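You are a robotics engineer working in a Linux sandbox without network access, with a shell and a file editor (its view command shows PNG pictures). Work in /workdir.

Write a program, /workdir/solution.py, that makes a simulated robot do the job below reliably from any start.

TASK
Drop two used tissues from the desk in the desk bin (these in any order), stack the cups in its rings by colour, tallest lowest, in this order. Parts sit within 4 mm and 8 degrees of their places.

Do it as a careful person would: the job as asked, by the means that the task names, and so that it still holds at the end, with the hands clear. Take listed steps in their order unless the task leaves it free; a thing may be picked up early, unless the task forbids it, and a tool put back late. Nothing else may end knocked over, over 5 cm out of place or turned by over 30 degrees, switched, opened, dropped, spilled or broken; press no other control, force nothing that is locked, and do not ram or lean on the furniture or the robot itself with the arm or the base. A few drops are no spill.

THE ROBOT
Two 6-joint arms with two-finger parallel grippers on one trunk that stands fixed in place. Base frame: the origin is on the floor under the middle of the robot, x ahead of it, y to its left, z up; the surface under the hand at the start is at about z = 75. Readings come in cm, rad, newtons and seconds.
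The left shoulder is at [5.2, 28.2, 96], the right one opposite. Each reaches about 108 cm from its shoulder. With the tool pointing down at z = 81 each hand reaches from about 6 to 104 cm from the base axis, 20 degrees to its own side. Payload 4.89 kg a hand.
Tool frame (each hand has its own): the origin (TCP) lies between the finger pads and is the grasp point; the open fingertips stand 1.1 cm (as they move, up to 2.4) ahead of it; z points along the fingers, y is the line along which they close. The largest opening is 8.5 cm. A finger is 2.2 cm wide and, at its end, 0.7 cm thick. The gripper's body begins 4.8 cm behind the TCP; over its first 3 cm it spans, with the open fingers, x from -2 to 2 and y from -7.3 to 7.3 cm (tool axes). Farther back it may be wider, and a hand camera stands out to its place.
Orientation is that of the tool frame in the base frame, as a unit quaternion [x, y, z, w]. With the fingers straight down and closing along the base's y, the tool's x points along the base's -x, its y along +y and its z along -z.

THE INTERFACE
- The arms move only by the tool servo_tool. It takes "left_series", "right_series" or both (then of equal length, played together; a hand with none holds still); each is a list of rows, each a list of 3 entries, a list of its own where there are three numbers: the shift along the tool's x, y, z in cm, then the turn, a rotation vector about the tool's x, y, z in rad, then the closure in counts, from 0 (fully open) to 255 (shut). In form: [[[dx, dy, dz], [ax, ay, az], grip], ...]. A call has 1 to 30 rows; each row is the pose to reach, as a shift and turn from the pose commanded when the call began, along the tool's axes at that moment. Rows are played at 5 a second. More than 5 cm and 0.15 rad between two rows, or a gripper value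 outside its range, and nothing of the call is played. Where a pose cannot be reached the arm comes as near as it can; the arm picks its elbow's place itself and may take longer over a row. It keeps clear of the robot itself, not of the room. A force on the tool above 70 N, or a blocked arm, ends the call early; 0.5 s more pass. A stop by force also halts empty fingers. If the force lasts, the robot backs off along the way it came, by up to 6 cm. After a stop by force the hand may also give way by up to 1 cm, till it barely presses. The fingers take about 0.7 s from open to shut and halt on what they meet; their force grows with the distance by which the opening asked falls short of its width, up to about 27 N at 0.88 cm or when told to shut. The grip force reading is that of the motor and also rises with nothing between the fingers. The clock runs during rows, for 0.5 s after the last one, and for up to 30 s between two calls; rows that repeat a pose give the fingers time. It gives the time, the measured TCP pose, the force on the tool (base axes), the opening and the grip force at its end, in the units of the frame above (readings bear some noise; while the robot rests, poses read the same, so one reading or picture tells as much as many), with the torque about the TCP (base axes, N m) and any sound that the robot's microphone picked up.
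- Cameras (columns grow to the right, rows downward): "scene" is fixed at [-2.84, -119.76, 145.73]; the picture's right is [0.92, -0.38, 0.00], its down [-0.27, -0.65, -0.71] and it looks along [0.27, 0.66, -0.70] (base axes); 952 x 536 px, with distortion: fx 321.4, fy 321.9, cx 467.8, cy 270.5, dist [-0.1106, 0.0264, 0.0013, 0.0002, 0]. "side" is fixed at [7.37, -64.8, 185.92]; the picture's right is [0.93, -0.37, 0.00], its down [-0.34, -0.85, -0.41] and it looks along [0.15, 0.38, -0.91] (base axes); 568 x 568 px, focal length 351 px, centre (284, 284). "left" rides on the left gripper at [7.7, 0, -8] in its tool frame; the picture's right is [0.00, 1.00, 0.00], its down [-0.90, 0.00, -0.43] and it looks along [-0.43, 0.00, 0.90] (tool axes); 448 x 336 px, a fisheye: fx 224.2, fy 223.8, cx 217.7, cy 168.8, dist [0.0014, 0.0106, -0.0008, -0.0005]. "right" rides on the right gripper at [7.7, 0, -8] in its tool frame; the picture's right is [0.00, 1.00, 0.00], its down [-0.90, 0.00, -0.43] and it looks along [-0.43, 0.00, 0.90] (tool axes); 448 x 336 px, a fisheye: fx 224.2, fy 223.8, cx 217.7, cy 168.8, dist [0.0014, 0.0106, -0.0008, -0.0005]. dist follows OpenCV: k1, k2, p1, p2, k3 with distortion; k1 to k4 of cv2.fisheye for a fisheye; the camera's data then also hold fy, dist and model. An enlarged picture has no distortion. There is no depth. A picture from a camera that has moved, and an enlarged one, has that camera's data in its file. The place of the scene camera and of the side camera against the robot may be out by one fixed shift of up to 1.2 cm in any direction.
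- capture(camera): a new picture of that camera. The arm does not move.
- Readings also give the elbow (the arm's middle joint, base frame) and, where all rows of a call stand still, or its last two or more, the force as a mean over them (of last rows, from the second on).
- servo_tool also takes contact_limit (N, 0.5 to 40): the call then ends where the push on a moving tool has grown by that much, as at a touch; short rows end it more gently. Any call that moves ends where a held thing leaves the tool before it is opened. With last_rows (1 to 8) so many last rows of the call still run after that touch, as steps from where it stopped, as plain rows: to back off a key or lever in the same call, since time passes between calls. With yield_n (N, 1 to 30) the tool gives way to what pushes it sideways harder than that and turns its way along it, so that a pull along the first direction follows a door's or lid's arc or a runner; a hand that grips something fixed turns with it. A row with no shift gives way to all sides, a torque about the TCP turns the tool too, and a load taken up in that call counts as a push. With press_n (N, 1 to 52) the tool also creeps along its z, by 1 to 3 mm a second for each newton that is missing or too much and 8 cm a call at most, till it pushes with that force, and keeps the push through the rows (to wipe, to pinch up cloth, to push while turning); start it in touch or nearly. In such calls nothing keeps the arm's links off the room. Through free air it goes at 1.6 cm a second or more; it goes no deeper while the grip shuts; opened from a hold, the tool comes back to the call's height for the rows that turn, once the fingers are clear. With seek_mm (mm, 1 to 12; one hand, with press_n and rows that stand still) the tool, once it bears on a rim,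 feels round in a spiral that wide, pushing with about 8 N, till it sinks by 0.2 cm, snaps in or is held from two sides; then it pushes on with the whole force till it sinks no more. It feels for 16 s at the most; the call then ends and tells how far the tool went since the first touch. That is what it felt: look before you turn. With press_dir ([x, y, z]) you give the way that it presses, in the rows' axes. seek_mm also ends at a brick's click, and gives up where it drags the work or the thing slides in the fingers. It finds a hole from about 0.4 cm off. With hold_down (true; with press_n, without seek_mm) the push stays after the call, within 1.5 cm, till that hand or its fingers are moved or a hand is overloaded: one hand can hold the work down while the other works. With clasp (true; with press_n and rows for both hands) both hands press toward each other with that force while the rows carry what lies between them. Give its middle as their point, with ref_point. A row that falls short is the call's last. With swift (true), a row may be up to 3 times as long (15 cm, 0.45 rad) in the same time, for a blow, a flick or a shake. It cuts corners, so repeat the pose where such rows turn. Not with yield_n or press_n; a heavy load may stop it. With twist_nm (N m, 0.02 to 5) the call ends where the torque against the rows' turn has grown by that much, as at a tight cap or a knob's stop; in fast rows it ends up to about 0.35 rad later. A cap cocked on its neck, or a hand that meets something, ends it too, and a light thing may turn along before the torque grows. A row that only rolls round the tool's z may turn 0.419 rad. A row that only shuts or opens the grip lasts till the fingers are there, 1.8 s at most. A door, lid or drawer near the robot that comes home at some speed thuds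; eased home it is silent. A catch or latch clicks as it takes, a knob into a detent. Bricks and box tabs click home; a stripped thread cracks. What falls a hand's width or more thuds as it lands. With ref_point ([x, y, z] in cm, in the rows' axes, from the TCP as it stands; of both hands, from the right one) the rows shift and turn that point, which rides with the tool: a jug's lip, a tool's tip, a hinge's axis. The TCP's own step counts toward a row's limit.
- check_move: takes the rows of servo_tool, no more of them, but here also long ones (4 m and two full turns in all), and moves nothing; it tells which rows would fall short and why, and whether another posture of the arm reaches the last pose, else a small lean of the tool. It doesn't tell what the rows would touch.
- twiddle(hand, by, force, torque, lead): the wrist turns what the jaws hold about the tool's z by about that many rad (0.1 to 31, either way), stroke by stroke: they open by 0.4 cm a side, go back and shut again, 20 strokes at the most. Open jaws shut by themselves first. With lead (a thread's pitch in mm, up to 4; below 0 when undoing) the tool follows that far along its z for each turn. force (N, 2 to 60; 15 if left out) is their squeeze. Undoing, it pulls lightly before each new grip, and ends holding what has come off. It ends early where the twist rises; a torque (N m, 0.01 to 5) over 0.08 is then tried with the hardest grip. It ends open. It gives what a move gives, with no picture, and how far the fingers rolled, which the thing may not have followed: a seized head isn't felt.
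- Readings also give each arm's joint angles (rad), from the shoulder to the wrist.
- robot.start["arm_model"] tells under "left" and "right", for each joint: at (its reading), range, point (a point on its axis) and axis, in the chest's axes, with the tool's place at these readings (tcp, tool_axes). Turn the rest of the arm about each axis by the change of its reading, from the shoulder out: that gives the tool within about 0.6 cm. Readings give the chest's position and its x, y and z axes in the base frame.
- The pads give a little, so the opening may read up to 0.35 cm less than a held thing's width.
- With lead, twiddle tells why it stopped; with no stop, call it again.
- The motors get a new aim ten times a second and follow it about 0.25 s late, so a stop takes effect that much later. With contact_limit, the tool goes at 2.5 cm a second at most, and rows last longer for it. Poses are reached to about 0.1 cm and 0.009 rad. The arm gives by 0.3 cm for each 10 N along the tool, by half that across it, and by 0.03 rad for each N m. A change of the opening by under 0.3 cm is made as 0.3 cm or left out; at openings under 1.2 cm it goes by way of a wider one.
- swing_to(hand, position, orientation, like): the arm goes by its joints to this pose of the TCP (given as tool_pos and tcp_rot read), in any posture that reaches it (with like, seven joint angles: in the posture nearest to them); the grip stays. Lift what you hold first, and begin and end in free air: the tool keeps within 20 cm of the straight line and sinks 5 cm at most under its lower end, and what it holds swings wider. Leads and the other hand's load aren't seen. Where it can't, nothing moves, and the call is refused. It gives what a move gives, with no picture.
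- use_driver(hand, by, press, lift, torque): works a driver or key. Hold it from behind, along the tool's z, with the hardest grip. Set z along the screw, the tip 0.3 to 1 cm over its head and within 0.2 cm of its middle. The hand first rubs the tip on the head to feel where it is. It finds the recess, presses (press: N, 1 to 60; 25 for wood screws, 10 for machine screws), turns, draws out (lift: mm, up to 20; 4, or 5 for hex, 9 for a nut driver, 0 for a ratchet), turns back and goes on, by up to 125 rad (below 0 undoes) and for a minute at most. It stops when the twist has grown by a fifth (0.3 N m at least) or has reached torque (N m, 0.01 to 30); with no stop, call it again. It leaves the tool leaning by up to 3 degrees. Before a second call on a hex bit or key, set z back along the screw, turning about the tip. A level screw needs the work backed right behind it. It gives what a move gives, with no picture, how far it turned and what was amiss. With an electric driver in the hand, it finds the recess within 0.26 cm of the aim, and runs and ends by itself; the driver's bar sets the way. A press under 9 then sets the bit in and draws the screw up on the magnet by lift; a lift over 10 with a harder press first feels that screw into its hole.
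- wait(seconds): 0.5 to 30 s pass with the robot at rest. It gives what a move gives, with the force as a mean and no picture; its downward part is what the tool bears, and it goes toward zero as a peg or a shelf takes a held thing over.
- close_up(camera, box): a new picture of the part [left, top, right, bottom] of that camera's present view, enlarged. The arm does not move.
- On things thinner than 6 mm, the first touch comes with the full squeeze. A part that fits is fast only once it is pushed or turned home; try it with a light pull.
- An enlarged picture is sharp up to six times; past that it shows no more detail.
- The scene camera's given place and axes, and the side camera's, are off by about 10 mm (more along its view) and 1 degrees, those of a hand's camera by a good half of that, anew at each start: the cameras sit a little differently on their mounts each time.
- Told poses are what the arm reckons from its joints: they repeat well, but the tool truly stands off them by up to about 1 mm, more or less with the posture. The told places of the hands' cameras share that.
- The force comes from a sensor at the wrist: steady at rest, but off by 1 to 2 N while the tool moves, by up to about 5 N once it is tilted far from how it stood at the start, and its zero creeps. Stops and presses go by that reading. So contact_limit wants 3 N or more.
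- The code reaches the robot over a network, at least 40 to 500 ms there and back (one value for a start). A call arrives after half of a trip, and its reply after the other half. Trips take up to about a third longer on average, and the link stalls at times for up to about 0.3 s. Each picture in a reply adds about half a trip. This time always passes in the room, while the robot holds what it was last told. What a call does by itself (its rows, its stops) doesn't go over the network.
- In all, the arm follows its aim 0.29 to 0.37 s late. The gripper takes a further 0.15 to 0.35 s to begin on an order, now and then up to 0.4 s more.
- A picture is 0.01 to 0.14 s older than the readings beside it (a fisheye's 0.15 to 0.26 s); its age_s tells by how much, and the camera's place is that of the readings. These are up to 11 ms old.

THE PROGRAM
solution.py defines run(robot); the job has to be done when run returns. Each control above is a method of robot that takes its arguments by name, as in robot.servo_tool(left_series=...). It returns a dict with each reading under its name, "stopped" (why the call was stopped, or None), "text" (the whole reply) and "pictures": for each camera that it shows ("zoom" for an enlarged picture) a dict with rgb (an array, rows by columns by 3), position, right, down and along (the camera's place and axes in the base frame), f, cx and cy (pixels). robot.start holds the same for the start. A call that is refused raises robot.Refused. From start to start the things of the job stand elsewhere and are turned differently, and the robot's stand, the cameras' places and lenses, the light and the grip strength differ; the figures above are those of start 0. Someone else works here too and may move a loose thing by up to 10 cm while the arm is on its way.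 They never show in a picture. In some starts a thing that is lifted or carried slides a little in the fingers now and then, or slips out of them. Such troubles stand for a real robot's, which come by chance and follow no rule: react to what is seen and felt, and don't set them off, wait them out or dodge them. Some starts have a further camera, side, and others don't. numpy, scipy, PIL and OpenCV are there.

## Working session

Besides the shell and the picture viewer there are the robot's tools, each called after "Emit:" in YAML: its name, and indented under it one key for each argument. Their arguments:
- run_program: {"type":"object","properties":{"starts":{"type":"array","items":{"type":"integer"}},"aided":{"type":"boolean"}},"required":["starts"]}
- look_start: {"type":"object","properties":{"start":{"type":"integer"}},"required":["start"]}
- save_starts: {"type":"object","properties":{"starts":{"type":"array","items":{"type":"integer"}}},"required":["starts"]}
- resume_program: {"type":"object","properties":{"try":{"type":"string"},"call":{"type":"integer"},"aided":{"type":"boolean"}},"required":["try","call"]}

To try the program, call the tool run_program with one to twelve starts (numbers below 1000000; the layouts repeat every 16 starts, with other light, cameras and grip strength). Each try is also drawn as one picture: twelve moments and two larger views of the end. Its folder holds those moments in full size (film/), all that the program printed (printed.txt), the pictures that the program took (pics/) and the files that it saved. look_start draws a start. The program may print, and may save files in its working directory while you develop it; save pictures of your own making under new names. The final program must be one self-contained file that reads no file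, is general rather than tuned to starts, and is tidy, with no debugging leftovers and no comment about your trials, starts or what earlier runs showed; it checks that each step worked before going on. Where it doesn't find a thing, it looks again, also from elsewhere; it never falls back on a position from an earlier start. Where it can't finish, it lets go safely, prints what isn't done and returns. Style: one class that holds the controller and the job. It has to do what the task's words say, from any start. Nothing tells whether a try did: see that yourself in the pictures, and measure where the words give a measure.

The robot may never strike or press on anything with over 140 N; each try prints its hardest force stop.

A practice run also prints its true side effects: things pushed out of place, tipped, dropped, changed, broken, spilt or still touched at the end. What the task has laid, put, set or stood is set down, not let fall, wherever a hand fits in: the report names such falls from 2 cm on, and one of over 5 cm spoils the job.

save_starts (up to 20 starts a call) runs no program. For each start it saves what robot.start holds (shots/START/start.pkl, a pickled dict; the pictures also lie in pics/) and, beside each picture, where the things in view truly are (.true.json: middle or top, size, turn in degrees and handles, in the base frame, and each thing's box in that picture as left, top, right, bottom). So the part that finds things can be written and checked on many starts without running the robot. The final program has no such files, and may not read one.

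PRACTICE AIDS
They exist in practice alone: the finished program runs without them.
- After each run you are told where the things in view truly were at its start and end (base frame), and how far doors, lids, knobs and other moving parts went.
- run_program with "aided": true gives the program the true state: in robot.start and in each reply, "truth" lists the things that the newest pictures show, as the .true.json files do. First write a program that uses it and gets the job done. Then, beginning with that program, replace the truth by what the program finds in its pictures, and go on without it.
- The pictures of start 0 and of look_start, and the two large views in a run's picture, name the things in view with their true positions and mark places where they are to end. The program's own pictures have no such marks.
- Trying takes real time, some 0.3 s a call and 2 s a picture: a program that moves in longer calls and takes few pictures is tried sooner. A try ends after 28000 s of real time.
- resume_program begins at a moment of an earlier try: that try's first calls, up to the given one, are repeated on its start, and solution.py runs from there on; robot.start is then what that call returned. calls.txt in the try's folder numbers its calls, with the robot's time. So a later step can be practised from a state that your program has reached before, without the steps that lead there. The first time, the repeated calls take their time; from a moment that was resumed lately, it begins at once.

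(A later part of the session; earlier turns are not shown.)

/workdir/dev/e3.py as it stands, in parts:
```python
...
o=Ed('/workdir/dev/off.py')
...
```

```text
truly, at the end (base frame, cm): used tissue middle [38.0, 8.7, 78.0], its own corners [[29.7, 13.7, 76.2], [34.2, 5.3, 77.8], [42.6, 6.5, 76.4], [42.9, 9.5, 79.8]], 30% lying open; desk bin middle [38.2, 15.2, 79.6], turned 99.0 degrees; used tissue middle [39.2, 13.4, 78.4], its own corners [[33.9, 13.3, 80.8], [36.8, 7.6, 80.8], [45.2, 14.7, 80.7], [43.9, 19.9, 76.3]], 40% lying open; tall used paper cup middle [31.4, 25.3, 81.6], turned 76.0 degrees; short used paper cup middle [31.4, 25.3, 85.1], turned -14.0 degrees; used coffee cup middle [41.5, 26.7, 78.8], turned -90.0 degrees; used coffee cup middle [41.5, 26.7, 80.9], turned -135.0 degrees; used coffee cup middle [41.5, 26.7, 83.1], turned -158.0 degrees; large notebook middle [62.5, 37.1, 75.2], turned -118.0 degrees; large notebook cover middle [63.8, 37.3, 75.5], turned to -0.0 degrees (shut 0.0, open 175.0)
truly, parts that move: large notebook cover turns from 0 (shut) to 175 (open) degrees: -0 at the start, -0 to -0 on the way, -0 at the end; earbud case lid turns from 0 (shut) to 105 (open) degrees: -0 at the start, -0 to -0 on the way, -0 at the end; ctrl key slides from 0 (shut) to 1 (open) mm: -0 at the start, -0 to -0 on the way, -0 at the end; small notebook cover turns from 0 (shut) to 175 (open) degrees: -0 at the start, -0 to -0 on the way, -0 at the end; click pad slides from 0 (shut) to 1 (open) mm: -0 at the start, -0 to -0 on the way, -0 at the end; space key slides from 0 (shut) to 1 (open) mm: -0 at the start, -0 to -0 on the way, -0 at the end; second shift key slides from 0 (shut) to 1 (open) mm: -0 at the start, -0 to -0 on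 the way, -0 at the end; wipes lid turns from 0 (shut) to 150 (open) degrees: 170 at the start, 170 to 170 on the way, 170 at the end
Done.

start 114: the program ran to its end; ended at 456 s after 265 calls; force stops 0; side effects: none; picture: runs/053_start114/film.png
truly, at the start (base frame, cm): used tissue middle [42.9, 26.3, 76.1], its own corners [[34.7, 34.1, 75.0], [38.8, 24.2, 77.0], [49.5, 19.6, 78.5], [47.5, 29.7, 78.3]], 69% lying open; desk bin middle [50.8, -1.2, 79.6], turned -32.0 degrees; used tissue middle [44.0, 44.4, 76.1], its own corners [[38.3, 48.0, 79.3], [38.0, 37.5, 75.2], [51.3, 38.8, 78.4], [51.3, 52.1, 75.0]], 75% lying open; tall used paper cup middle [50.8, -23.1, 80.8], turned -95.0 degrees; short used paper cup middle [40.1, -31.8, 79.8], turned 120.0 degrees; used coffee cup middle [41.0, -22.0, 78.0], turned -90.0 degrees; used coffee cup middle [53.4, -34.8, 78.0], turned -101.0 degrees; used coffee cup middle [49.5, -46.0, 78.0], turned -95.0 degrees; bottle cap middle [80.5, -33.7, 94.0], turned -90.0 degrees; wipes lid middle [82.2, 47.0, 82.5], turned to 170.0 degrees (shut 0.0, open 150.0); wet wipe middle [82.8, 41.1, 80.4], its own corners [[76.5, 36.7, 80.3], [75.8, 43.7, 80.7], [89.2, 45.1, 80.7], [89.9, 38.1, 80.3]], 36% lying open; wet wipes pack middle [82.8, 41.1, 78.5], turned -84.0 degrees; large notebook cover middle [68.7, 22.3, 75.5], turned to -0.0 degrees (shut 0.0, open 175.0); large notebook middle [67.5, 22.1, 75.2], turned -118.0 degrees; earbud case lid middle [81.4, 23.0, 77.1], turned to -0.0 degrees (shut 0.0, open 105.0); small notebook cover middle [81.3, 38.3, 75.4], turned to -0.0 degrees (shut 0.0, open 175.0)
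truly, at the end (base frame, cm): used tissue middle [46.3, -0.8, 78.1], its own corners [[38.6, 5.9, 76.2], [42.2, -5.1, 78.8], [49.6, -3.5, 76.4], [52.3, 0.9, 80.1]], 38% lying open; desk bin middle [50.8, -1.2, 79.6], turned -32.0 degrees; used tissue middle [46.4, 3.3, 79.3], its own corners [[42.0, 3.0, 81.9], [44.0, -3.0, 80.9], [51.4, 4.0, 83.7], [51.5, 8.9, 76.2]], 37% lying open; tall used paper cup middle [62.7, -2.6, 81.6], turned -107.0 degrees; short used paper cup middle [62.7, -2.6, 85.3], turned 118.0 degrees; used coffee cup middle [57.7, -11.2, 78.8], turned -85.0 degrees; used coffee cup middle [57.7, -11.2, 81.0], turned -85.0 degrees; used coffee cup middle [57.7, -11.2, 83.3], turned -65.0 degrees; bottle cap middle [80.5, -33.7, 94.0], turned -90.0 degrees; drinking bottle middle [80.5, -33.5, 84.5], turned -90.0 degrees; click pad middle [76.8, 2.3, 76.6], slid to -0.0 (shut 0.0, open 0.1); second shift key middle [83.9, -9.0, 76.6], slid to -0.0 (shut 0.0, open 0.1); enter key middle [85.6, -9.4, 76.6], slid to -0.0 (shut 0.0, open 0.1); space key middle [81.9, 2.5, 76.6], slid to -0.0 (shut 0.0, open 0.1)
truly, parts that move: wipes lid turns from 0 (shut) to 150 (open) degrees: 170 at the start, 170 to 170 on the way, 170 at the end; large notebook cover turns from 0 (shut) to 175 (open) degrees: -0 at the start, -0 to -0 on the way, -0 at the end; earbud case lid turns from 0 (shut) to 105 (open) degrees: -0 at the start, -0 to -0 on the way, -0 at the end; small notebook cover turns from 0 (shut) to 175 (open) degrees: -0 at the start, -0 to -0 on the way, -0 at the end; ctrl key slides from 0 (shut) to 1 (open) mm: -0 at the start, -0 to -0 on the way, -0 at the end; click pad slides from 0 (shut) to 1 (open) mm: -0 at the start, -0 to -0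 on the way, -0 at the end; shift key slides from 0 (shut) to 1 (open) mm: -0 at the start, -0 to -0 on the way, -0 at the end; space key slides from 0 (shut) to 1 (open) mm: -0 at the start, -0 to -0 on the way, -0 at the end
Done.

start 115: the program ran to its end; ended at 741 s after 454 calls; force stops 0; side effects: none; picture: runs/053_start115/film.png
truly, at the start (base frame, cm): used tissue middle [32.7, 31.7, 76.1], its own corners [[24.4, 39.5, 75.0], [28.7, 29.7, 76.5], [39.0, 24.8, 78.5], [37.3, 34.9, 78.4]], 69% lying open; desk bin middle [40.0, 7.9, 79.9], turned 88.0 degrees; used tissue middle [34.0, 49.4, 76.1], its own corners [[28.3, 53.0, 79.3], [27.9, 42.5, 75.2], [41.3, 43.8, 78.4], [41.3, 57.1, 75.0]], 75% lying open; tall used paper cup middle [41.4, -16.4, 80.8], turned 55.0 degrees; short used paper cup middle [28.6, -28.5, 79.8], turned -74.0 degrees; used coffee cup middle [30.6, -17.6, 78.0], turned -96.0 degrees; used coffee cup middle [45.5, -27.1, 78.0], turned -76.0 degrees; used coffee cup middle [37.0, -40.8, 78.0], turned -93.0 degrees; bottle cap middle [70.5, -28.7, 94.0], turned -90.0 degrees; drinking bottle middle [70.5, -28.5, 84.5], turned -90.0 degrees; wet wipe middle [72.8, 46.1, 80.4], its own corners [[66.5, 41.7, 80.3], [65.7, 48.7, 80.7], [79.2, 50.1, 80.7], [79.9, 43.1, 80.3]], 36% lying open; wipes lid middle [72.2, 52.0, 82.5], turned to 170.0 degrees (shut 0.0, open 150.0); large notebook cover middle [54.1, 26.9, 75.8], turned to 2.0 degrees (shut 0.0, open 175.0); large notebook middle [52.9, 26.5, 75.3], turned -108.0 degrees; earbud case lid middle [71.4, 28.0, 77.1], turned to -0.0 degrees (shut 0.0, open 105.0); wet wipes pack middle [72.8, 46.2, 78.5], turned -84.0 degrees
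truly, at the end (base frame, cm): used tissue middle [39.4, 2.4, 77.4], its own corners [[30.4, 5.7, 76.2], [36.9, -0.5, 77.5], [44.8, -0.4, 80.2], [42.0, 6.3, 77.6]], 54% lying open; desk bin middle [40.0, 7.9, 79.9], turned 88.0 degrees; used tissue middle [40.2, 5.0, 79.0], its own corners [[34.9, 4.4, 80.9], [37.5, -0.8, 79.5], [43.8, 4.4, 82.8], [44.9, 11.3, 76.7]], 39% lying open; tall used paper cup middle [35.3, 19.2, 81.7], turned 144.0 degrees; short used paper cup middle [35.2, 19.2, 85.5], turned -37.0 degrees; used coffee cup middle [45.7, 18.6, 79.2], turned -166.0 degrees; used coffee cup middle [45.6, 18.6, 81.4], turned 14.0 degrees; used coffee cup middle [45.5, 18.6, 83.7], turned -136.0 degrees; large notebook cover middle [54.1, 26.9, 75.8], turned to 1.9 degrees (shut 0.0, open 175.0); click pad middle [66.8, 7.4, 76.6], slid to -0.0 (shut 0.0, open 0.1); ctrl key middle [71.8, 20.2, 76.6], slid to -0.0 (shut 0.0, open 0.1); earbud case lid middle [71.4, 28.0, 77.1], turned to -0.0 degrees (shut 0.0, open 105.0); shift key middle [73.6, 19.2, 76.6], slid to -0.0 (shut 0.0, open 0.1)
truly, parts that move: wipes lid turns from 0 (shut) to 150 (open) degrees: 170 at the start, 170 to 170 on the way, 170 at the end; large notebook cover turns from 0 (shut) to 175 (open) degrees: 2 at the start, 1.9 to 2 on the way, 1.9 at the end; earbud case lid turns from 0 (shut) to 105 (open) degrees: -0 at the start, -0 to -0 on the way, -0 at the end; small notebook cover turns from 0 (shut) to 175 (open) degrees: -0 at the start, -0 to -0 on the way, -0 at the end; click pad slides from 0 (shut) to 1 (open) mm: -0 at the start, -0 to -0 on the way, -0 at the end; ctrl key slides from 0 (shut) to 1 (open) mm: -0 at the start, -0 to -0 on the way, -0 at the end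; second alt key slides from 0 (shut) to 1 (open) mm: -0 at the start, -0 to -0 on the way, -0 at the end; space key slides from 0 (shut) to 1 (open) mm: -0 at the start, -0 to -0 on the way, -0 at the end
Done.

start 116: the program ran to its end; ended at 479 s after 236 calls; force stops 0; side effects: none; picture: runs/053_start116/film.png
truly, at the start (base frame, cm): used tissue middle [44.0, 44.4, 76.1], its own corners [[38.3, 48.0, 79.3], [38.0, 37.5, 75.2], [51.3, 38.8, 78.4], [51.3, 52.1, 75.0]], 75% lying open; desk bin middle [52.7, 1.0, 79.6], turned -22.0 degrees; used tissue middle [42.9, 26.3, 76.1], its own corners [[34.7, 34.1, 75.0], [38.8, 24.2, 77.0], [49.5, 19.6, 78.5], [47.5, 29.7, 78.3]], 69% lying open; tall used paper cup middle [57.1, -20.6, 80.8], turned 174.0 degrees; short used paper cup middle [41.5, -33.4, 79.8], turned 150.0 degrees; used coffee cup middle [43.9, -21.2, 78.0], turned -69.0 degrees; used coffee cup middle [54.9, -36.7, 78.0], turned -93.0 degrees; used coffee cup middle [44.8, -45.3, 78.0], turned -70.0 degrees; bottle cap middle [80.5, -33.7, 94.0], turned -90.0 degrees; large notebook cover middle [68.7, 22.3, 75.5], turned to -0.0 degrees (shut 0.0, open 175.0)
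truly, at the end (base frame, cm): used tissue middle [47.3, 1.0, 77.7], its own corners [[39.4, 7.0, 76.2], [43.7, -3.8, 79.0], [51.6, -3.1, 76.5], [52.5, 3.0, 78.8]], 44% lying open; desk bin middle [52.7, 1.0, 79.6], turned -22.0 degrees; used tissue middle [48.5, 5.6, 78.7], its own corners [[42.1, 5.5, 80.1], [45.0, -0.4, 80.0], [55.8, 5.0, 81.6], [54.3, 10.8, 76.3]], 39% lying open; tall used paper cup middle [64.6, 1.5, 81.6], turned 171.0 degrees; short used paper cup middle [64.6, 1.5, 85.1], turned 149.0 degrees; used coffee cup middle [61.2, -7.6, 78.8], turned -51.0 degrees; used coffee cup middle [61.2, -7.6, 81.0], turned -73.0 degrees; used coffee cup middle [61.2, -7.6, 83.1], turned -51.0 degrees; bottle cap middle [80.5, -33.7, 94.0], turned -90.0 degrees; click pad middle [76.8, 2.3, 76.6], slid to -0.0 (shut 0.0, open 0.1); back arrow key middle [82.0, -6.3, 76.6], slid to -0.0 (shut 0.0, open 0.1); second alt key middle [82.0, -4.3, 76.6], slid to -0.0 (shut 0.0, open 0.1); forward arrow key middle [82.1, -12.0, 76.6], slid to -0.0 (shut 0.0, open 0.1); second shift key middle [83.9, -9.0, 76.6], slid to -0.0 (shut 0.0, open 0.1); full stop key middle [83.8, -3.9, 76.6], slid to -0.0 (shut 0.0, open 0.1); space key middle [81.9, 2.5, 76.6], slid to -0.0 (shut 0.0, open 0.1)
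truly, parts that move: large notebook cover turns from 0 (shut) to 175 (open) degrees: -0 at the start, -0 to -0 on the way, -0 at the end; click pad slides from 0 (shut) to 1 (open) mm: -0 at the start, -0 to -0 on the way, -0 at the end; earbud case lid turns from 0 (shut) to 105 (open) degrees: -0 at the start, -0 to -0 on the way, -0 at the end; small notebook cover turns from 0 (shut) to 175 (open) degrees: -0 at the start, -0 to -0 on the way, -0 at the end; ctrl key slides from 0 (shut) to 1 (open) mm: -0 at the start, -0 to -0 on the way, -0 at the end; fn key slides from 0 (shut) to 1 (open) mm: -0 at the start, -0 to -0 on the way, -0 at the end; space key slides from 0 (shut) to 1 (open) mm: -0 at the start, -0 to -0 on the way, -0 at the end; shift key slides from 0 (shut) to 1 (open) mm: -0 at the start, -0 to -0 on the way, -0 at the end
Setback: the tall cup is no longer where it was.
Done.

start 117: the program ran to its end; ended at 628 s after 390 calls; force stops 0; side effects: none; picture: runs/053_start117/film.png
truly, at the start (base frame, cm): used tissue middle [42.0, 42.6, 76.2], its own corners [[33.9, 50.4, 75.0], [38.1, 40.7, 76.5], [46.4, 37.5, 78.3], [46.6, 45.4, 78.2]], 66% lying open; desk bin middle [50.3, 21.2, 79.8], turned 115.0 degrees; used tissue middle [44.0, 59.4, 76.1], its own corners [[38.3, 63.0, 79.3], [38.0, 52.5, 75.2], [51.3, 53.8, 78.4], [51.3, 67.1, 75.0]], 75% lying open; tall used paper cup middle [51.9, -10.0, 80.8], turned -5.0 degrees; short used paper cup middle [39.1, -17.1, 79.8], turned -71.0 degrees; used coffee cup middle [42.2, -4.7, 78.0], turned -106.0 degrees; used coffee cup middle [55.3, -23.0, 78.0], turned -76.0 degrees; used coffee cup middle [42.8, -32.6, 78.0], turned -94.0 degrees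; bottle cap middle [80.5, -18.7, 94.0], turned -90.0 degrees; drinking bottle middle [80.5, -18.5, 84.5], turned -90.0 degrees; click pad middle [76.8, 17.3, 76.6], slid to -0.0 (shut 0.0, open 0.1); back arrow key middle [82.0, 8.7, 76.6], slid to -0.0 (shut 0.0, open 0.1); second shift key middle [83.9, 6.0, 76.6], slid to -0.0 (shut 0.0, open 0.1); charging plug middle [61.5, -26.9, 75.4], turned 90.0 degrees; enter key middle [85.7, 5.6, 76.6], slid to -0.0 (shut 0.0, open 0.1); space key middle [81.9, 17.5, 76.6], slid to -0.0 (shut 0.0, open 0.1)
truly, at the end (base frame, cm): used tissue middle [51.5, 15.1, 77.4], its own corners [[41.7, 17.0, 76.2], [48.9, 13.9, 76.6], [55.6, 13.4, 79.7], [54.8, 18.0, 77.2]], 46% lying open; desk bin middle [50.3, 21.2, 79.8], turned 115.0 degrees; used tissue middle [52.9, 17.9, 78.6], its own corners [[47.9, 20.0, 82.0], [50.7, 12.7, 80.8], [58.9, 15.9, 81.7], [59.3, 24.7, 76.9]], 48% lying open; tall used paper cup middle [41.0, 29.1, 81.6], turned -42.0 degrees; short used paper cup middle [40.9, 29.1, 85.3], turned -42.0 degrees; used coffee cup middle [50.1, 33.4, 79.0], turned -21.0 degrees; used coffee cup middle [50.0, 33.4, 81.2], turned -88.0 degrees; used coffee cup middle [50.0, 33.4, 83.3], turned -111.0 degrees; large notebook cover middle [68.8, 37.3, 75.5], turned to -0.0 degrees (shut 0.0, open 175.0); click pad middle [76.8, 17.3, 76.6], slid to -0.0 (shut 0.0, open 0.1); earbud case lid middle [81.4, 38.0, 77.1], turned to -0.0 degrees (shut 0.0, open 105.0); ctrl key middle [81.8, 30.1, 76.6], slid to -0.0 (shut 0.0, open 0.1); alt key middle [81.8, 24.3, 76.6], slid to -0.0 (shut 0.0, open 0.1); shift key middle [83.6, 29.2, 76.6], slid to -0.0 (shut 0.0, open 0.1); letter c key middle [83.7, 22.4, 76.6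], slid to -0.0 (shut 0.0, open 0.1); space key middle [81.9, 17.5, 76.6], slid to -0.0 (shut 0.0, open 0.1)
truly, parts that move: click pad slides from 0 (shut) to 1 (open) mm: -0 at the start, -0 to -0 on the way, -0 at the end; back arrow key slides from 0 (shut) to 1 (open) mm: -0 at the start, -0 to -0 on the way, -0 at the end; second shift key slides from 0 (shut) to 1 (open) mm: -0 at the start, -0 to -0 on the way, -0 at the end; enter key slides from 0 (shut) to 1 (open) mm: -0 at the start, -0 to -0 on the way, -0 at the end; space key slides from 0 (shut) to 1 (open) mm: -0 at the start, -0 to -0 on the way, -0 at the end; large notebook cover turns from 0 (shut) to 175 (open) degrees: -0 at the start, -0 to -0 on the way, -0 at the end; earbud case lid turns from 0 (shut) to 105 (open) degrees: -0 at the start, -0 to -0 on the way, -0 at the end; ctrl key slides from 0 (shut) to 1 (open) mm: -0 at the start, -0 to -0 on the way, -0 at the end
Done.

start 118: the program ran to its end; ended at 427 s after 253 calls; force stops 0; side effects: none; picture: runs/053_start118/film.png
truly, at the start (base frame, cm): used tissue middle [32.9, 36.3, 76.1], its own corners [[24.7, 44.1, 75.0], [28.8, 34.2, 77.0], [39.5, 29.6, 78.5], [37.5, 39.7, 78.3]], 69% lying open; desk bin middle [35.4, 5.6, 79.6], turned 175.0 degrees; used tissue middle [34.0, 54.4, 76.1], its own corners [[28.3, 58.0, 79.3], [27.9, 47.5, 75.2], [41.3, 48.8, 78.4], [41.3, 62.1, 75.0]], 75% lying open; tall used paper cup middle [44.9, -14.4, 80.8], turned -63.0 degrees; short used paper cup middle [26.1, -26.8, 79.8], turned -74.0 degrees; used coffee cup middle [28.8, -14.1, 78.0], turned -115.0 degrees; used coffee cup middle [43.7, -24.9, 78.0], turned -98.0 degrees; used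 coffee cup middle [32.3, -37.0, 78.0], turned -74.0 degrees; bottle cap middle [70.5, -23.7, 94.0], turned -90.0 degrees; large notebook cover middle [58.7, 32.3, 75.5], turned to -0.0 degrees (shut 0.0, open 175.0); large notebook middle [57.4, 32.2, 75.2], turned -118.0 degrees; earbud case lid middle [71.4, 33.0, 77.1], turned to -0.0 degrees (shut 0.0, open 105.0); wet wipe middle [72.8, 51.1, 80.4], its own corners [[66.5, 46.7, 80.3], [65.7, 53.7, 80.7], [79.2, 55.1, 80.7], [79.9, 48.1, 80.3]], 36% lying open; wipes lid middle [72.2, 57.0, 82.5], turned to 170.0 degrees (shut 0.0, open 150.0); drinking bottle middle [70.5, -23.5, 84.5], turned -90.0 degrees; wet wipes pack middle [72.8, 51.2, 78.5], turned -84.0 degrees
truly, at the end (base frame, cm): used tissue middle [39.3, 3.2, 77.2], its own corners [[31.0, 9.0, 76.2], [35.0, 2.2, 76.5], [41.9, -1.5, 77.5], [44.6, 4.4, 77.8]], 44% lying open; desk bin middle [35.4, 5.6, 79.6], turned 175.0 degrees; used tissue middle [40.3, 6.8, 78.5], its own corners [[35.1, 7.2, 80.7], [37.0, 0.8, 78.7], [44.5, 5.6, 82.2], [45.2, 12.9, 76.3]], 39% lying open; tall used paper cup middle [24.0, 1.3, 81.6], turned -58.0 degrees; short used paper cup middle [24.0, 1.3, 85.4], turned -78.0 degrees; used coffee cup middle [24.8, 11.6, 78.8], turned -89.0 degrees; used coffee cup middle [24.8, 11.6, 81.1], turned -66.0 degrees; used coffee cup middle [24.8, 11.6, 83.2], turned -44.0 degrees
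truly, parts that move: large notebook cover turns from 0 (shut) to 175 (open) degrees: -0 at the start, -0 to -0 on the way, -0 at the end; earbud case lid turns from 0 (shut) to 105 (open) degrees: -0 at the start, -0 to -0 on the way, -0 at the end; wipes lid turns from 0 (shut) to 150 (open) degrees: 170 at the start, 170 to 170 on the way, 170 at the end; ctrl key slides from 0 (shut) to 1 (open) mm: -0 at the start, -0 to -0 on the way, -0 at the end; click pad slides from 0 (shut) to 1 (open) mm: -0 at the start, -0 to -0 on the way, -0 at the end; small notebook cover turns from 0 (shut) to 175 (open) degrees: -0 at the start, -0 to -0 on the way, -0 at the end; fn key slides from 0 (shut) to 1 (open) mm: -0 at the start, -0 to -0 on the way, -0 at the end; back arrow key slides from 0 (shut) to 1 (open) mm: -0 at the start, -0 to -0 on the way, -0 at the end
Setback: the fingers do not come to rest on the short cup.
Done.

start 119: the program ran to its end; ended at 570 s after 287 calls; force stops 0; side effects: none; picture: runs/053_start119/film.png
truly, at the start (base frame, cm): used tissue middle [37.4, 32.5, 76.1], its own corners [[29.2, 40.3, 75.0], [33.3, 30.7, 76.4], [42.7, 26.1, 78.4], [41.7, 35.1, 77.8]], 67% lying open; desk bin middle [43.9, 13.7, 79.9], turned 176.0 degrees; used tissue middle [39.0, 49.4, 76.1], its own corners [[33.3, 53.0, 79.3], [32.9, 42.5, 75.2], [46.3, 43.8, 78.4], [46.3, 57.1, 75.0]], 75% lying open; tall used paper cup middle [53.1, -15.5, 80.8], turned -54.0 degrees; short used paper cup middle [31.8, -28.1, 79.8], turned 7.0 degrees; used coffee cup middle [39.6, -14.5, 78.0], turned -84.0 degrees; used coffee cup middle [47.9, -27.8, 78.0], turned -109.0 degrees; used coffee cup middle [44.6, -40.1, 78.0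], turned -122.0 degrees; bottle cap middle [75.5, -28.7, 94.0], turned -90.0 degrees; large notebook middle [60.3, 27.1, 75.3], turned -119.0 degrees; large notebook cover middle [61.6, 27.3, 75.7], turned to 1.1 degrees (shut 0.0, open 175.0); drinking bottle middle [75.5, -28.5, 84.5], turned -90.0 degrees; wet wipe middle [77.8, 46.1, 80.4], its own corners [[71.5, 41.7, 80.3], [70.7, 48.7, 80.7], [84.2, 50.1, 80.7], [84.9, 43.1, 80.3]], 36% lying open; wipes lid middle [77.2, 52.0, 82.5], turned to 170.0 degrees (shut 0.0, open 150.0); earbud case lid middle [76.4, 28.0, 77.1], turned to -0.0 degrees (shut 0.0, open 105.0); wet wipes pack middle [77.8, 46.2, 78.5], turned -84.0 degrees
truly, at the end (base frame, cm): used tissue middle [47.7, 11.4, 77.3], its own corners [[38.2, 13.3, 76.3], [44.8, 9.2, 76.6], [52.7, 8.5, 78.6], [50.8, 15.7, 77.1]], 51% lying open; desk bin middle [43.9, 13.6, 79.9], turned 176.0 degrees; used tissue middle [48.6, 14.0, 78.8], its own corners [[43.9, 15.6, 82.2], [46.6, 7.7, 79.9], [54.5, 12.6, 81.2], [53.9, 20.6, 76.6]], 44% lying open; tall used paper cup middle [32.6, 9.4, 81.6], turned -59.0 degrees; short used paper cup middle [32.5, 9.4, 85.3], turned 8.0 degrees; used coffee cup middle [33.3, 19.4, 78.9], turned -56.0 degrees; used coffee cup middle [33.3, 19.4, 81.1], turned -56.0 degrees; used coffee cup middle [33.2, 19.4, 83.3], turned -89.0 degrees
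truly, parts that move: large notebook cover turns from 0 (shut) to 175 (open) degrees: 1.1 at the start, 1.1 to 1.1 on the way, 1.1 at the end; wipes lid turns from 0 (shut) to 150 (open) degrees: 170 at the start, 170 to 170 on the way, 170 at the end; earbud case lid turns from 0 (shut) to 105 (open) degrees: -0 at the start, -0 to -0 on the way, -0 at the end; small notebook cover turns from 0 (shut) to 175 (open) degrees: -0 at the start, -0 to -0 on the way, -0 at the end; click pad slides from 0 (shut) to 1 (open) mm: -0 at the start, -0 to -0 on the way, -0 at the end; space key slides from 0 (shut) to 1 (open) mm: -0 at the start, -0 to -0 on the way, -0 at the end; ctrl key slides from 0 (shut) to 1 (open) mm: -0 at the start, -0 to -0 on the way, -0 at the end; shift key slides from 0 (shut) to 1 (open) mm: -0 at the start, -0 to -0 on the way, -0 at the end
Setback: the coffee cup is no longer where it was.
Done.

start 120: the program ran to its end; ended at 484 s after 265 calls; force stops 0; side effects: none; picture: runs/053_start120/film.png
truly, at the start (base frame, cm): used tissue middle [37.2, 32.3, 76.3], its own corners [[29.2, 40.3, 75.0], [33.2, 30.5, 76.3], [42.0, 26.9, 78.9], [41.9, 35.3, 78.3]], 67% lying open; desk bin middle [43.3, 10.6, 79.8], turned 55.0 degrees; used tissue middle [39.0, 49.4, 76.1], its own corners [[33.3, 53.0, 79.3], [33.0, 42.5, 75.2], [46.3, 43.8, 78.4], [46.3, 57.1, 75.0]], 75% lying open; tall used paper cup middle [50.9, -18.5, 80.8], turned 83.0 degrees; short used paper cup middle [32.4, -28.2, 79.8], turned 122.0 degrees; used coffee cup middle [31.9, -13.3, 78.0], turned -91.0 degrees; used coffee cup middle [51.9, -29.0, 78.0], turned -95.0 degrees; used coffee cup middle [42.3, -41.7, 78.0], turned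 -102.0 degrees; bottle cap middle [75.5, -28.7, 94.0], turned -90.0 degrees; drinking bottle middle [75.5, -28.5, 84.5], turned -90.0 degrees; large notebook cover middle [63.7, 27.3, 75.5], turned to -0.0 degrees (shut 0.0, open 175.0); charging plug middle [56.5, -36.9, 75.4], turned 90.0 degrees; earbud case lid middle [76.4, 28.0, 77.1], turned to -0.0 degrees (shut 0.0, open 105.0); sticky note middle [65.0, -59.0, 106.0], turned 180.0 degrees; second shift key middle [78.9, -4.0, 76.6], slid to -0.0 (shut 0.0, open 0.1); back arrow key middle [77.0, -1.3, 76.6], slid to -0.0 (shut 0.0, open 0.1)
truly, at the end (base frame, cm): used tissue middle [39.6, 4.9, 77.3], its own corners [[32.0, 11.4, 76.3], [35.5, 4.7, 76.4], [41.0, 2.7, 77.3], [45.0, 4.8, 77.8]], 42% lying open; desk bin middle [43.3, 10.6, 79.8], turned 55.0 degrees; used tissue middle [40.8, 8.5, 78.3], its own corners [[36.4, 10.0, 81.8], [37.2, 3.5, 80.0], [46.9, 5.8, 82.1], [47.4, 14.7, 76.4]], 47% lying open; tall used paper cup middle [45.4, 22.5, 81.8], turned 113.0 degrees; short used paper cup middle [45.4, 22.5, 85.5], turned 136.0 degrees; used coffee cup middle [53.9, 16.6, 79.1], turned -64.0 degrees; used coffee cup middle [53.9, 16.6, 81.2], turned -87.0 degrees; used coffee cup middle [53.9, 16.6, 83.4], turned -87.0 degrees; click pad middle [71.8, 7.3, 76.6], slid to -0.0 (shut 0.0, open 0.1); large notebook cover middle [63.8, 27.3, 75.5], turned to -0.0 degrees (shut 0.0, open 175.0); lock key middle [76.8, 16.2, 76.6], slid to -0.0 (shut 0.0, open 0.1); ctrl key middle [76.8, 20.1, 76.6], slid to -0.0 (shut 0.0, open 0.1); letter z key middle [78.6, 16.2, 76.6], slid to -0.0 (shut 0.0, open 0.1); shift key middle [78.6, 19.2, 76.6], slid to -0.0 (shut 0.0, open 0.1); earbud case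 lid middle [76.4, 28.0, 77.1], turned to -0.0 degrees (shut 0.0, open 105.0); space key middle [76.9, 7.5, 76.6], slid to -0.0 (shut 0.0, open 0.1)
truly, parts that move: large notebook cover turns from 0 (shut) to 175 (open) degrees: -0 at the start, -0 to -0 on the way, -0 at the end; earbud case lid turns from 0 (shut) to 105 (open) degrees: -0 at the start, -0 to -0 on the way, -0 at the end; second shift key slides from 0 (shut) to 1 (open) mm: -0 at the start, -0 to -0 on the way, -0 at the end; back arrow key slides from 0 (shut) to 1 (open) mm: -0 at the start, -0 to -0 on the way, -0 at the end; wipes lid turns from 0 (shut) to 150 (open) degrees: 170 at the start, 170 to 170 on the way, 170 at the end; ctrl key slides from 0 (shut) to 1 (open) mm: -0 at the start, -0 to -0 on the way, -0 at the end; small notebook cover turns from 0 (shut) to 175 (open) degrees: -0 at the start, -0 to -0 on the way, -0 at the end; fn key slides from 0 (shut) to 1 (open) mm: -0 at the start, -0 to -0 on the way, -0 at the end
Setback: the short cup is no longer where it was.
Done.

start 121: the program ran to its end; ended at 427 s after 220 calls; force stops 0; side effects: none; picture: runs/053_start121/film.png
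truly, at the start (base frame, cm): used tissue middle [37.9, 31.3, 76.1], its own corners [[29.7, 39.1, 75.0], [33.8, 29.2, 77.0], [44.5, 24.6, 78.5], [42.5, 34.7, 78.3]], 69% lying open; desk bin middle [44.5, 5.3, 79.8], turned 23.0 degrees; used tissue middle [39.0, 49.4, 76.1], its own corners [[33.3, 53.0, 79.3], [32.9, 42.5, 75.2], [46.3, 43.8, 78.4], [46.3, 57.1, 75.0]], 75% lying open; tall used paper cup middle [46.6, -16.7, 80.8], turned 10.0 degrees; short used paper cup middle [30.9, -30.9, 79.8], turned 77.0 degrees; used coffee cup middle [36.6, -15.5, 78.0], turned -106.0 degrees; used coffee cup middle [47.7, -26.7, 78.0], turned -106.0 degrees; used coffee cup middle [40.3, -41.1, 78.0], turned -87.0 degrees; wet wipe middle [77.8, 46.1, 80.4], its own corners [[71.5, 41.7, 80.3], [70.7, 48.7, 80.7], [84.2, 50.1, 80.7], [84.9, 43.1, 80.3]], 36% lying open; wipes lid middle [77.2, 52.0, 82.5], turned to 170.0 degrees (shut 0.0, open 150.0); wet wipes pack middle [77.8, 46.2, 78.5], turned -84.0 degrees; earbud case lid middle [76.4, 28.0, 77.1], turned to -0.0 degrees (shut 0.0, open 105.0); bottle cap middle [75.5, -28.7, 94.0], turned -90.0 degrees; small notebook cover middle [76.3, 43.3, 75.4], turned to -0.0 degrees (shut 0.0, open 175.0); small notebook middle [76.3, 43.3, 75.2], turned 39.0 degrees; large notebook cover middle [57.4, 29.1, 75.5], turned to -0.0 degrees (shut 0.0, open 175.0)
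truly, at the end (base frame, cm): used tissue middle [38.9, 2.0, 77.5], its own corners [[30.5, 7.5, 76.3], [34.7, 1.7, 78.4], [41.4, -3.4, 78.0], [43.8, 3.3, 78.1]], 44% lying open; desk bin middle [44.5, 5.3, 79.8], turned 23.0 degrees; used tissue middle [39.5, 5.7, 78.5], its own corners [[33.5, 4.6, 79.7], [36.1, -0.5, 79.1], [44.6, 6.5, 81.7], [44.3, 12.5, 76.4]], 43% lying open; tall used paper cup middle [52.7, 14.3, 81.8], turned 12.0 degrees; short used paper cup middle [52.7, 14.2, 85.4], turned 80.0 degrees; used coffee cup middle [56.4, 4.9, 79.0], turned -78.0 degrees; used coffee cup middle [56.4, 4.9, 81.2], turned -123.0 degrees; used coffee cup middle [56.4, 4.9, 83.4], turned -101.0 degrees; click pad middle [71.8, 7.4, 76.6], slid to -0.0 (shut 0.0, open 0.1); bottle cap middle [75.5, -28.7, 94.0], turned -90.0 degrees; space key middle [76.9, 7.5, 76.6], slid to -0.0 (shut 0.0, open 0.1); comma key middle [78.8, 3.0, 76.6], slid to -0.0 (shut 0.0, open 0.1); laptop lid middle [94.2, 7.0, 86.5], turned to 115.5 degrees (shut 0.0, open 115.0); alt key middle [76.8, 14.3, 76.6], slid to -0.0 (shut 0.0, open 0.1); laptop middle [78.3, 6.8, 75.9], turned -89.0 degrees; second shift key middle [78.9, -4.0, 76.6], slid to -0.0 (shut 0.0, open 0.1)
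truly, parts that move: wipes lid turns from 0 (shut) to 150 (open) degrees: 170 at the start, 170 to 170 on the way, 170 at the end; earbud case lid turns from 0 (shut) to 105 (open) degrees: -0 at the start, -0 to -0 on the way, -0 at the end; small notebook cover turns from 0 (shut) to 175 (open) degrees: -0 at the start, -0 to -0 on the way, -0 at the end; large notebook cover turns from 0 (shut) to 175 (open) degrees: -0 at the start, -0 to -0 on the way, -0 at the end; ctrl key slides from 0 (shut) to 1 (open) mm: -0 at the start, -0 to -0 on the way, -0 at the end; fn key slides from 0 (shut) to 1 (open) mm: -0 at the start, -0 to -0 on the way, -0 at the end; click pad slides from 0 (shut) to 1 (open) mm: -0 at the start, -0 to -0 on the way, -0 at the end; space key slides from 0 (shut) to 1 (open) mm: -0 at the start, -0 to -0 on the way, -0 at the end
Done.
```

```bash
cd /workdir; ls runs/053_start110 runs/053_start110/film | head -40; cat dev/fin.py; grep -il "truly" runs/053_start110/* 2>/dev/null
```

```text
runs/053_start110:
calls.txt
film
film.png
pics
printed.txt
solution.py

runs/053_start110/film:
00_0s.png
01_32s.png
02_63s.png
03_90s.png
04_118s.png
05_153s.png
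06_212s.png
07_265s.png
08_328s.png
09_410s.png
10_512s.png
11_605s.png
import pickle,sys,glob,re,numpy as np
sys.path.insert(0,'/workdir/dev')
for run in sorted(sum((glob.glob(f'/workdir/runs/{r}_start*') for r in sys.argv[1:]),[])):
    try: V=pickle.load(open(run+'/views.pkl','rb'))
    except Exception: continue
    T=V[-1]['truth']
    W=sorted([t['centre'] for t in T if 'paper cup' in t['name']],key=lambda c:c[2]); B=sorted([t['centre'] for t in T if 'coffee' in t['name']],key=lambda c:c[2])
    if len(W)<2 or len(B)<3: continue
    R=V[-1]['rings']
    print(run.split('/')[-1],'true steps w %.1f b %.1f %.1f'%(W[1][2]-W[0][2]-.95,B[1][2]-B[0][2],B[2][2]-B[1][2]),' meas',*(np.diff([r[2] for r in ring.rims]).round(2) for ring in R),'twists',[r.twists for r in R])
```

View /workdir/runs/053_start110/film.png

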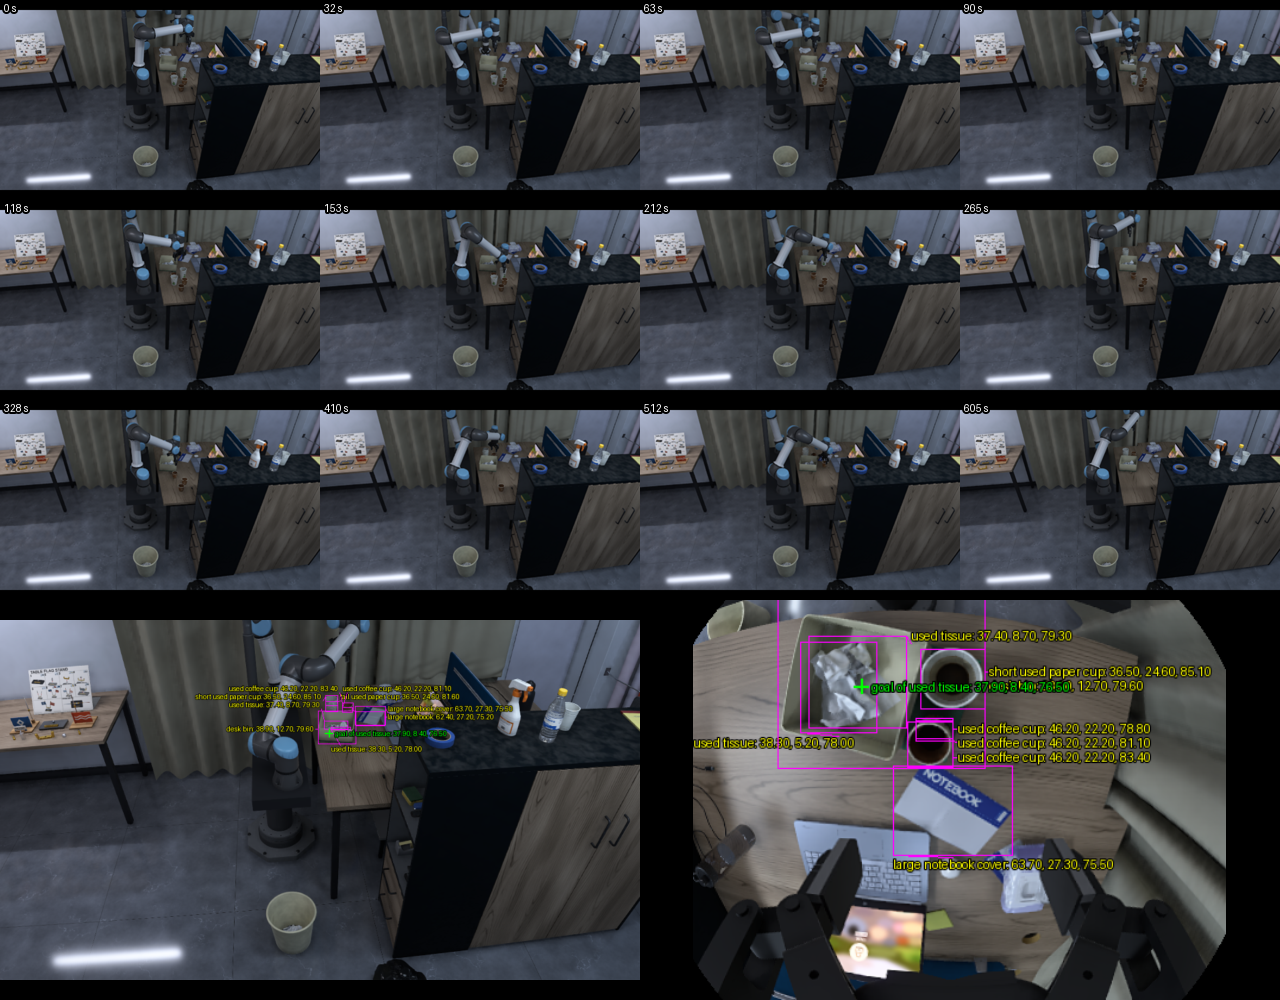

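```bash
cd /workdir; cat > dev/meas.py <<'E'
import numpy as np, sys
def report(D):
    for n,(bx,by,bz,yaw),W,B,T in D:
        a=np.radians(yaw); d=np.array([np.cos(a),np.sin(a)]); s=np.array([-d[1],d[0]]); box=np.array([bx,by])-4.4*d
        w,b=box+15.4*d+5*s,box+15.4*d-5*s; W,B=np.array(W),np.array(B)
        f=lambda P,c:' '.join('%.1f'%(10*np.linalg.norm(p[:2]-c)) for p in P)
        print(n,'white off mm',f(W,w),np.round([(W[0,:2]-w)@d,(W[0,:2]-w)@s],2),'| brown',f(B,b),np.round([(B[0,:2]-b)@d,(B[0,:2]-b)@s],2),'| steps',np.diff(W[:,2]).round(1),np.diff(B[:,2]).round(1),'| tissue in box',[round(max(abs((np.array(t)-box)@d),abs((np.array(t)-box)@s)),1) for t in T])
D=[(110,(38.9,12.7,79.6,77),[(36.5,24.6,81.6),(36.5,24.6,85.1)],[(46.2,22.2,78.8),(46.2,22.2,81.1),(46.2,22.2,83.4)],[(38.3,5.2),(37.4,8.7)]),
(111,(36.6,12.4,79.6,-99),[(39.8,.6,81.6),(39.8,.6,85.2)],[(30.1,2.4,78.8),(30.1,2.4,81.0),(30.1,2.4,83.2)],[(37.2,15.8),(37.9,18.8)]),
(112,(52.6,1.0,79.6,-31),[(64.5,-.3,81.6),(64.5,-.3,85.2)],[(59.3,-8.9,78.8),(59.3,-8.9,81.0),(59.3,-8.9,83.3)],[(48.3,2),(49,5.2)]),
(113,(38.2,15.2,79.6,99),[(31.4,25.3,81.6),(31.4,25.3,85.1)],[(41.5,26.7,78.8),(41.5,26.7,80.9),(41.5,26.7,83.1)],[(38,8.7),(39.2,13.4)]),
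(114,(50.8,-1.2,79.6,-32),[(62.7,-2.6,81.6),(62.7,-2.6,85.3)],[(57.7,-11.2,78.8),(57.7,-11.2,81),(57.7,-11.2,83.3)],[(46.3,-.8),(46.4,3.3)]),
(115,(40,7.9,79.9,88),[(35.3,19.2,81.7),(35.2,19.2,85.5)],[(45.7,18.6,79.2),(45.6,18.6,81.4),(45.5,18.6,83.7)],[(39.4,2.4),(40.2,5)]),
(116,(52.7,1,79.6,-22),[(64.6,1.5,81.6),(64.6,1.5,85.1)],[(61.2,-7.6,78.8),(61.2,-7.6,81),(61.2,-7.6,83.1)],[(47.3,1),(48.5,5.6)]),
(117,(50.3,21.2,79.8,115),[(41,29.1,81.6),(40.9,29.1,85.3)],[(50.1,33.4,79),(50,33.4,81.2),(50,33.4,83.3)],[(51.5,15.1),(52.9,17.9)]),
(118,(35.4,5.6,79.6,175),[(24,1.3,81.6),(24,1.3,85.4)],[(24.8,11.6,78.8),(24.8,11.6,81.1),(24.8,11.6,83.2)],[(39.3,3.2),(40.3,6.8)]),
(119,(43.9,13.6,79.9,176),[(32.6,9.4,81.6),(32.5,9.4,85.3)],[(33.3,19.4,78.9),(33.3,19.4,81.1),(33.2,19.4,83.3)],[(47.7,11.4),(48.6,14)]),
(120,(43.3,10.6,79.8,55),[(45.4,22.5,81.8),(45.4,22.5,85.5)],[(53.9,16.6,79.1),(53.9,16.6,81.2),(53.9,16.6,83.4)],[(39.6,4.9),(40.8,8.5)]),
(121,(44.5,5.3,79.8,23),[(52.7,14.3,81.8),(52.7,14.2,85.4)],[(56.4,4.9,79),(56.4,4.9,81.2),(56.4,4.9,83.4)],[(38.9,2),(39.5,5.7)])]
if __name__=='__main__': report(D)
E
python3 dev/meas.py
python3 - <<'E'
import cv2,numpy as np
ims=[]
for n in range(110,122):
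    im=cv2.imread(f'/workdir/runs/053_start{n}/film.png'); im=cv2.resize(im[600:1000,690:1230],(400,296)); cv2.putText(im,str(n),(5,285),0,.8,(255,255,255),2); ims.append(im)
cv2.imwrite('/workdir/dev/o.png',np.vstack([np.hstack(ims[i:i+4]) for i in (0,4,8)]))
E
```

```text
110 white off mm 0.6 0.6 [0.06 0.02] | brown 1.0 1.0 1.0 [-0.1   0.02] | steps [3.5] [2.3 2.3] | tissue in box [np.float64(3.0), np.float64(0.6)]
111 white off mm 1.5 1.5 [0.15 0.01] | brown 1.8 1.8 1.8 [-0.11  0.14] | steps [3.6] [2.2 2.2] | tissue in box [np.float64(0.9), np.float64(2.1)]
112 white off mm 1.3 1.3 [-0.13  0.01] | brown 1.6 1.6 1.6 [-0.16 -0.04] | steps [3.6] [2.2 2.3] | tissue in box [np.float64(1.4), np.float64(1.7)]
113 white off mm 1.4 1.4 [0.04 0.14] | brown 1.7 1.7 1.7 [-0.16 -0.06] | steps [3.5] [2.1 2.2] | tissue in box [np.float64(2.0), np.float64(2.5)]
114 white off mm 2.0 2.0 [-0.17  0.12] | brown 2.3 2.3 2.3 [0.15 0.18] | steps [3.7] [2.2 2.3] | tissue in box [np.float64(2.0), np.float64(1.7)]
115 white off mm 1.6 2.3 [0.13 0.09] | brown 3.4 2.5 1.7 [-0.11 -0.32] | steps [3.8] [2.2 2.3] | tissue in box [np.float64(1.1), np.float64(1.5)]
116 white off mm 1.7 1.7 [-0.15 -0.08] | brown 2.3 2.3 2.3 [0.1  0.21] | steps [3.5] [2.2 2.1] | tissue in box [np.float64(2.0), np.float64(2.7)]
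117 white off mm 1.3 2.2 [0.09 0.09] | brown 1.4 2.2 2.2 [0.14 0.03] | steps [3.7] [2.2 2.1] | tissue in box [np.float64(1.6), np.float64(1.0)]
118 white off mm 2.8 2.8 [-0.02  0.28] | brown 1.0 1.0 1.0 [ 0.08 -0.05] | steps [3.8] [2.3 2.1] | tissue in box [np.float64(2.1), np.float64(1.6)]
119 white off mm 0.3 0.8 [-0.02 -0.02] | brown 0.5 0.5 0.9 [-0.02 -0.05] | steps [3.7] [2.2 2.2] | tissue in box [np.float64(1.9), np.float64(0.7)]
120 white off mm 1.2 1.2 [-0.05  0.11] | brown 2.4 2.4 2.4 [-0.01 -0.24] | steps [3.7] [2.1 2.2] | tissue in box [np.float64(2.4), np.float64(1.2)]
121 white off mm 1.0 0.3 [0.06 0.08] | brown 2.0 2.0 2.0 [-0.2  -0.02] | steps [3.6] [2.2 2.2] | tissue in box [np.float64(2.0), np.float64(2.3)]
```

View /workdir/dev/o.png

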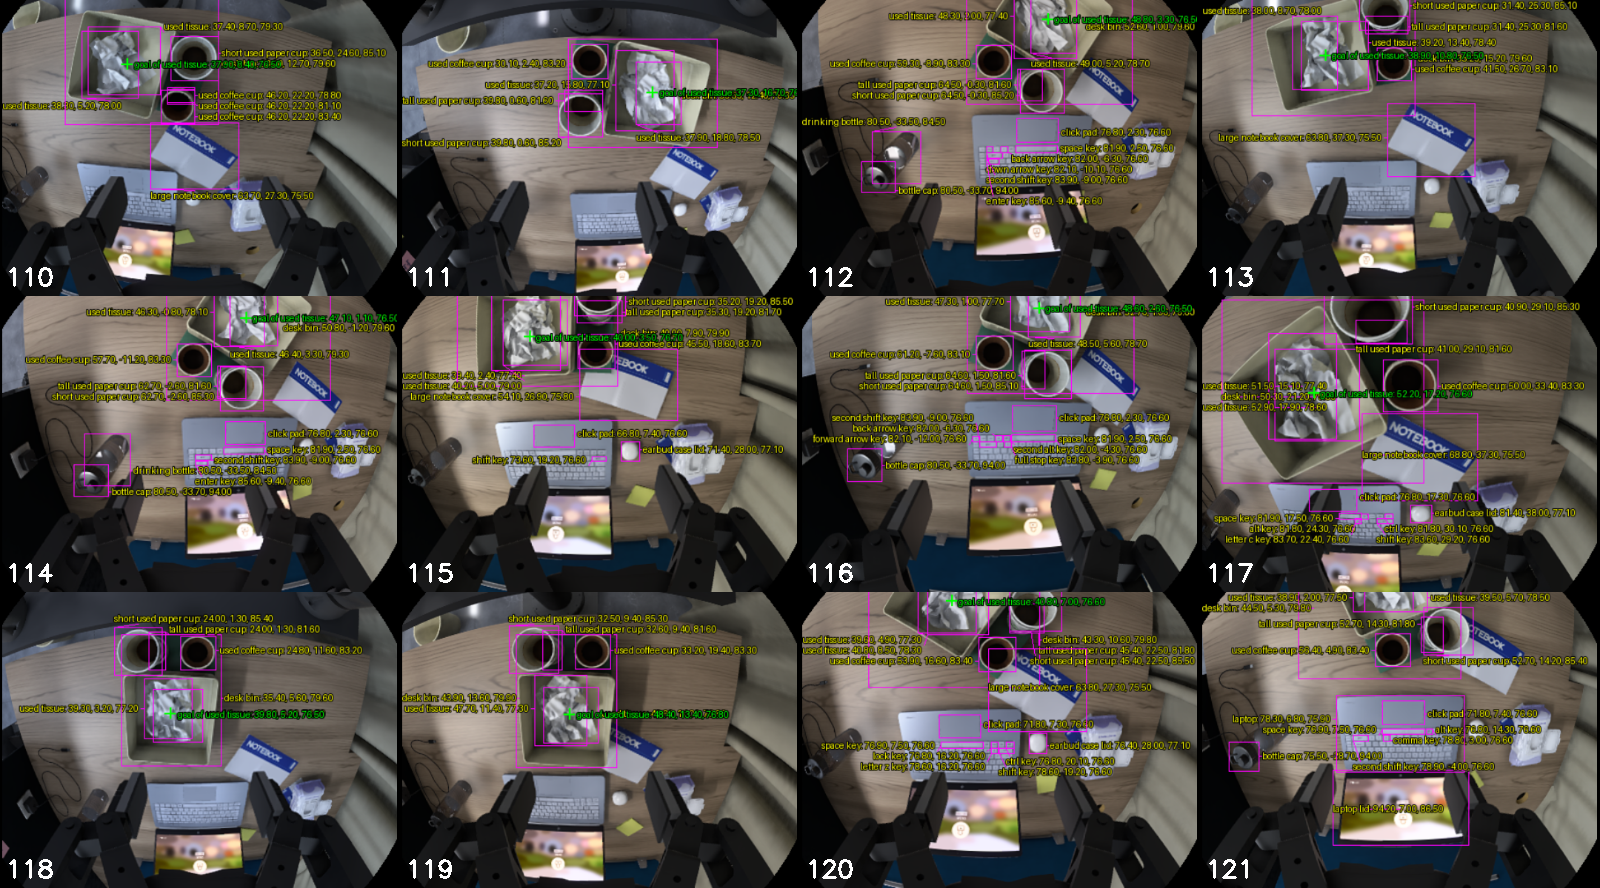

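```bash
cd /workdir; for n in 110 118; do echo == $n; cat runs/053_start$n/printed.txt; awk '{print $1,$2,$4}' runs/053_start$n/calls.txt | awk '$3=="wait"{c++; if(c>=8) print "long wait ends", $0} $3!="wait"{c=0}'; done; ls runs/053_start110/pics | grep right.png | tr '\n' ' ' | sed 's/_right.png//g'; echo;  ls runs/053_start118/pics | grep right.png | tr '\n' ' ' | sed 's/_right.png//g'
```

```text
== 110
Setback: the fingers do not come to rest on the short cup.
Setback: the coffee cup slipped out of the fingers.
Setback: the coffee cup is no longer where it was.
Done.
long wait ends 149 256.7 wait
long wait ends 150 257.7 wait
long wait ends 151 258.8 wait
== 118
Setback: the fingers do not come to rest on the short cup.
Done.
long wait ends 147 252.3 wait
long wait ends 148 253.4 wait
long wait ends 149 254.5 wait
000 065 068 070 074 078 080 083 085 087 090 092 098 100 103 108 113 117 122 125 130 133 135 140 146 151 156 162 164 166 184 186 188 190 192 198 200 202 208 212 216 219 221 223 225 231 233 235 240 245 249 254 257 262 264 266 272 276 280 286 291 293 295 301 304 311 313 319 321 325 327 329 331 334 339 341 343 348 353 357 362 367 370 372 377 379 385 387 389 392 394 399 401 403 408 410 417 
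000 066 069 071 075 079 081 084 086 088 091 093 099 101 104 109 113 116 122 124 130 133 135 140 145 149 155 160 163 165 182 184 187 189 191 197 199 201 206 210 214 220 222 227 230 232 237 241 246 251 253 259 261 263 269 273 276 282 284 286 288 290 
```

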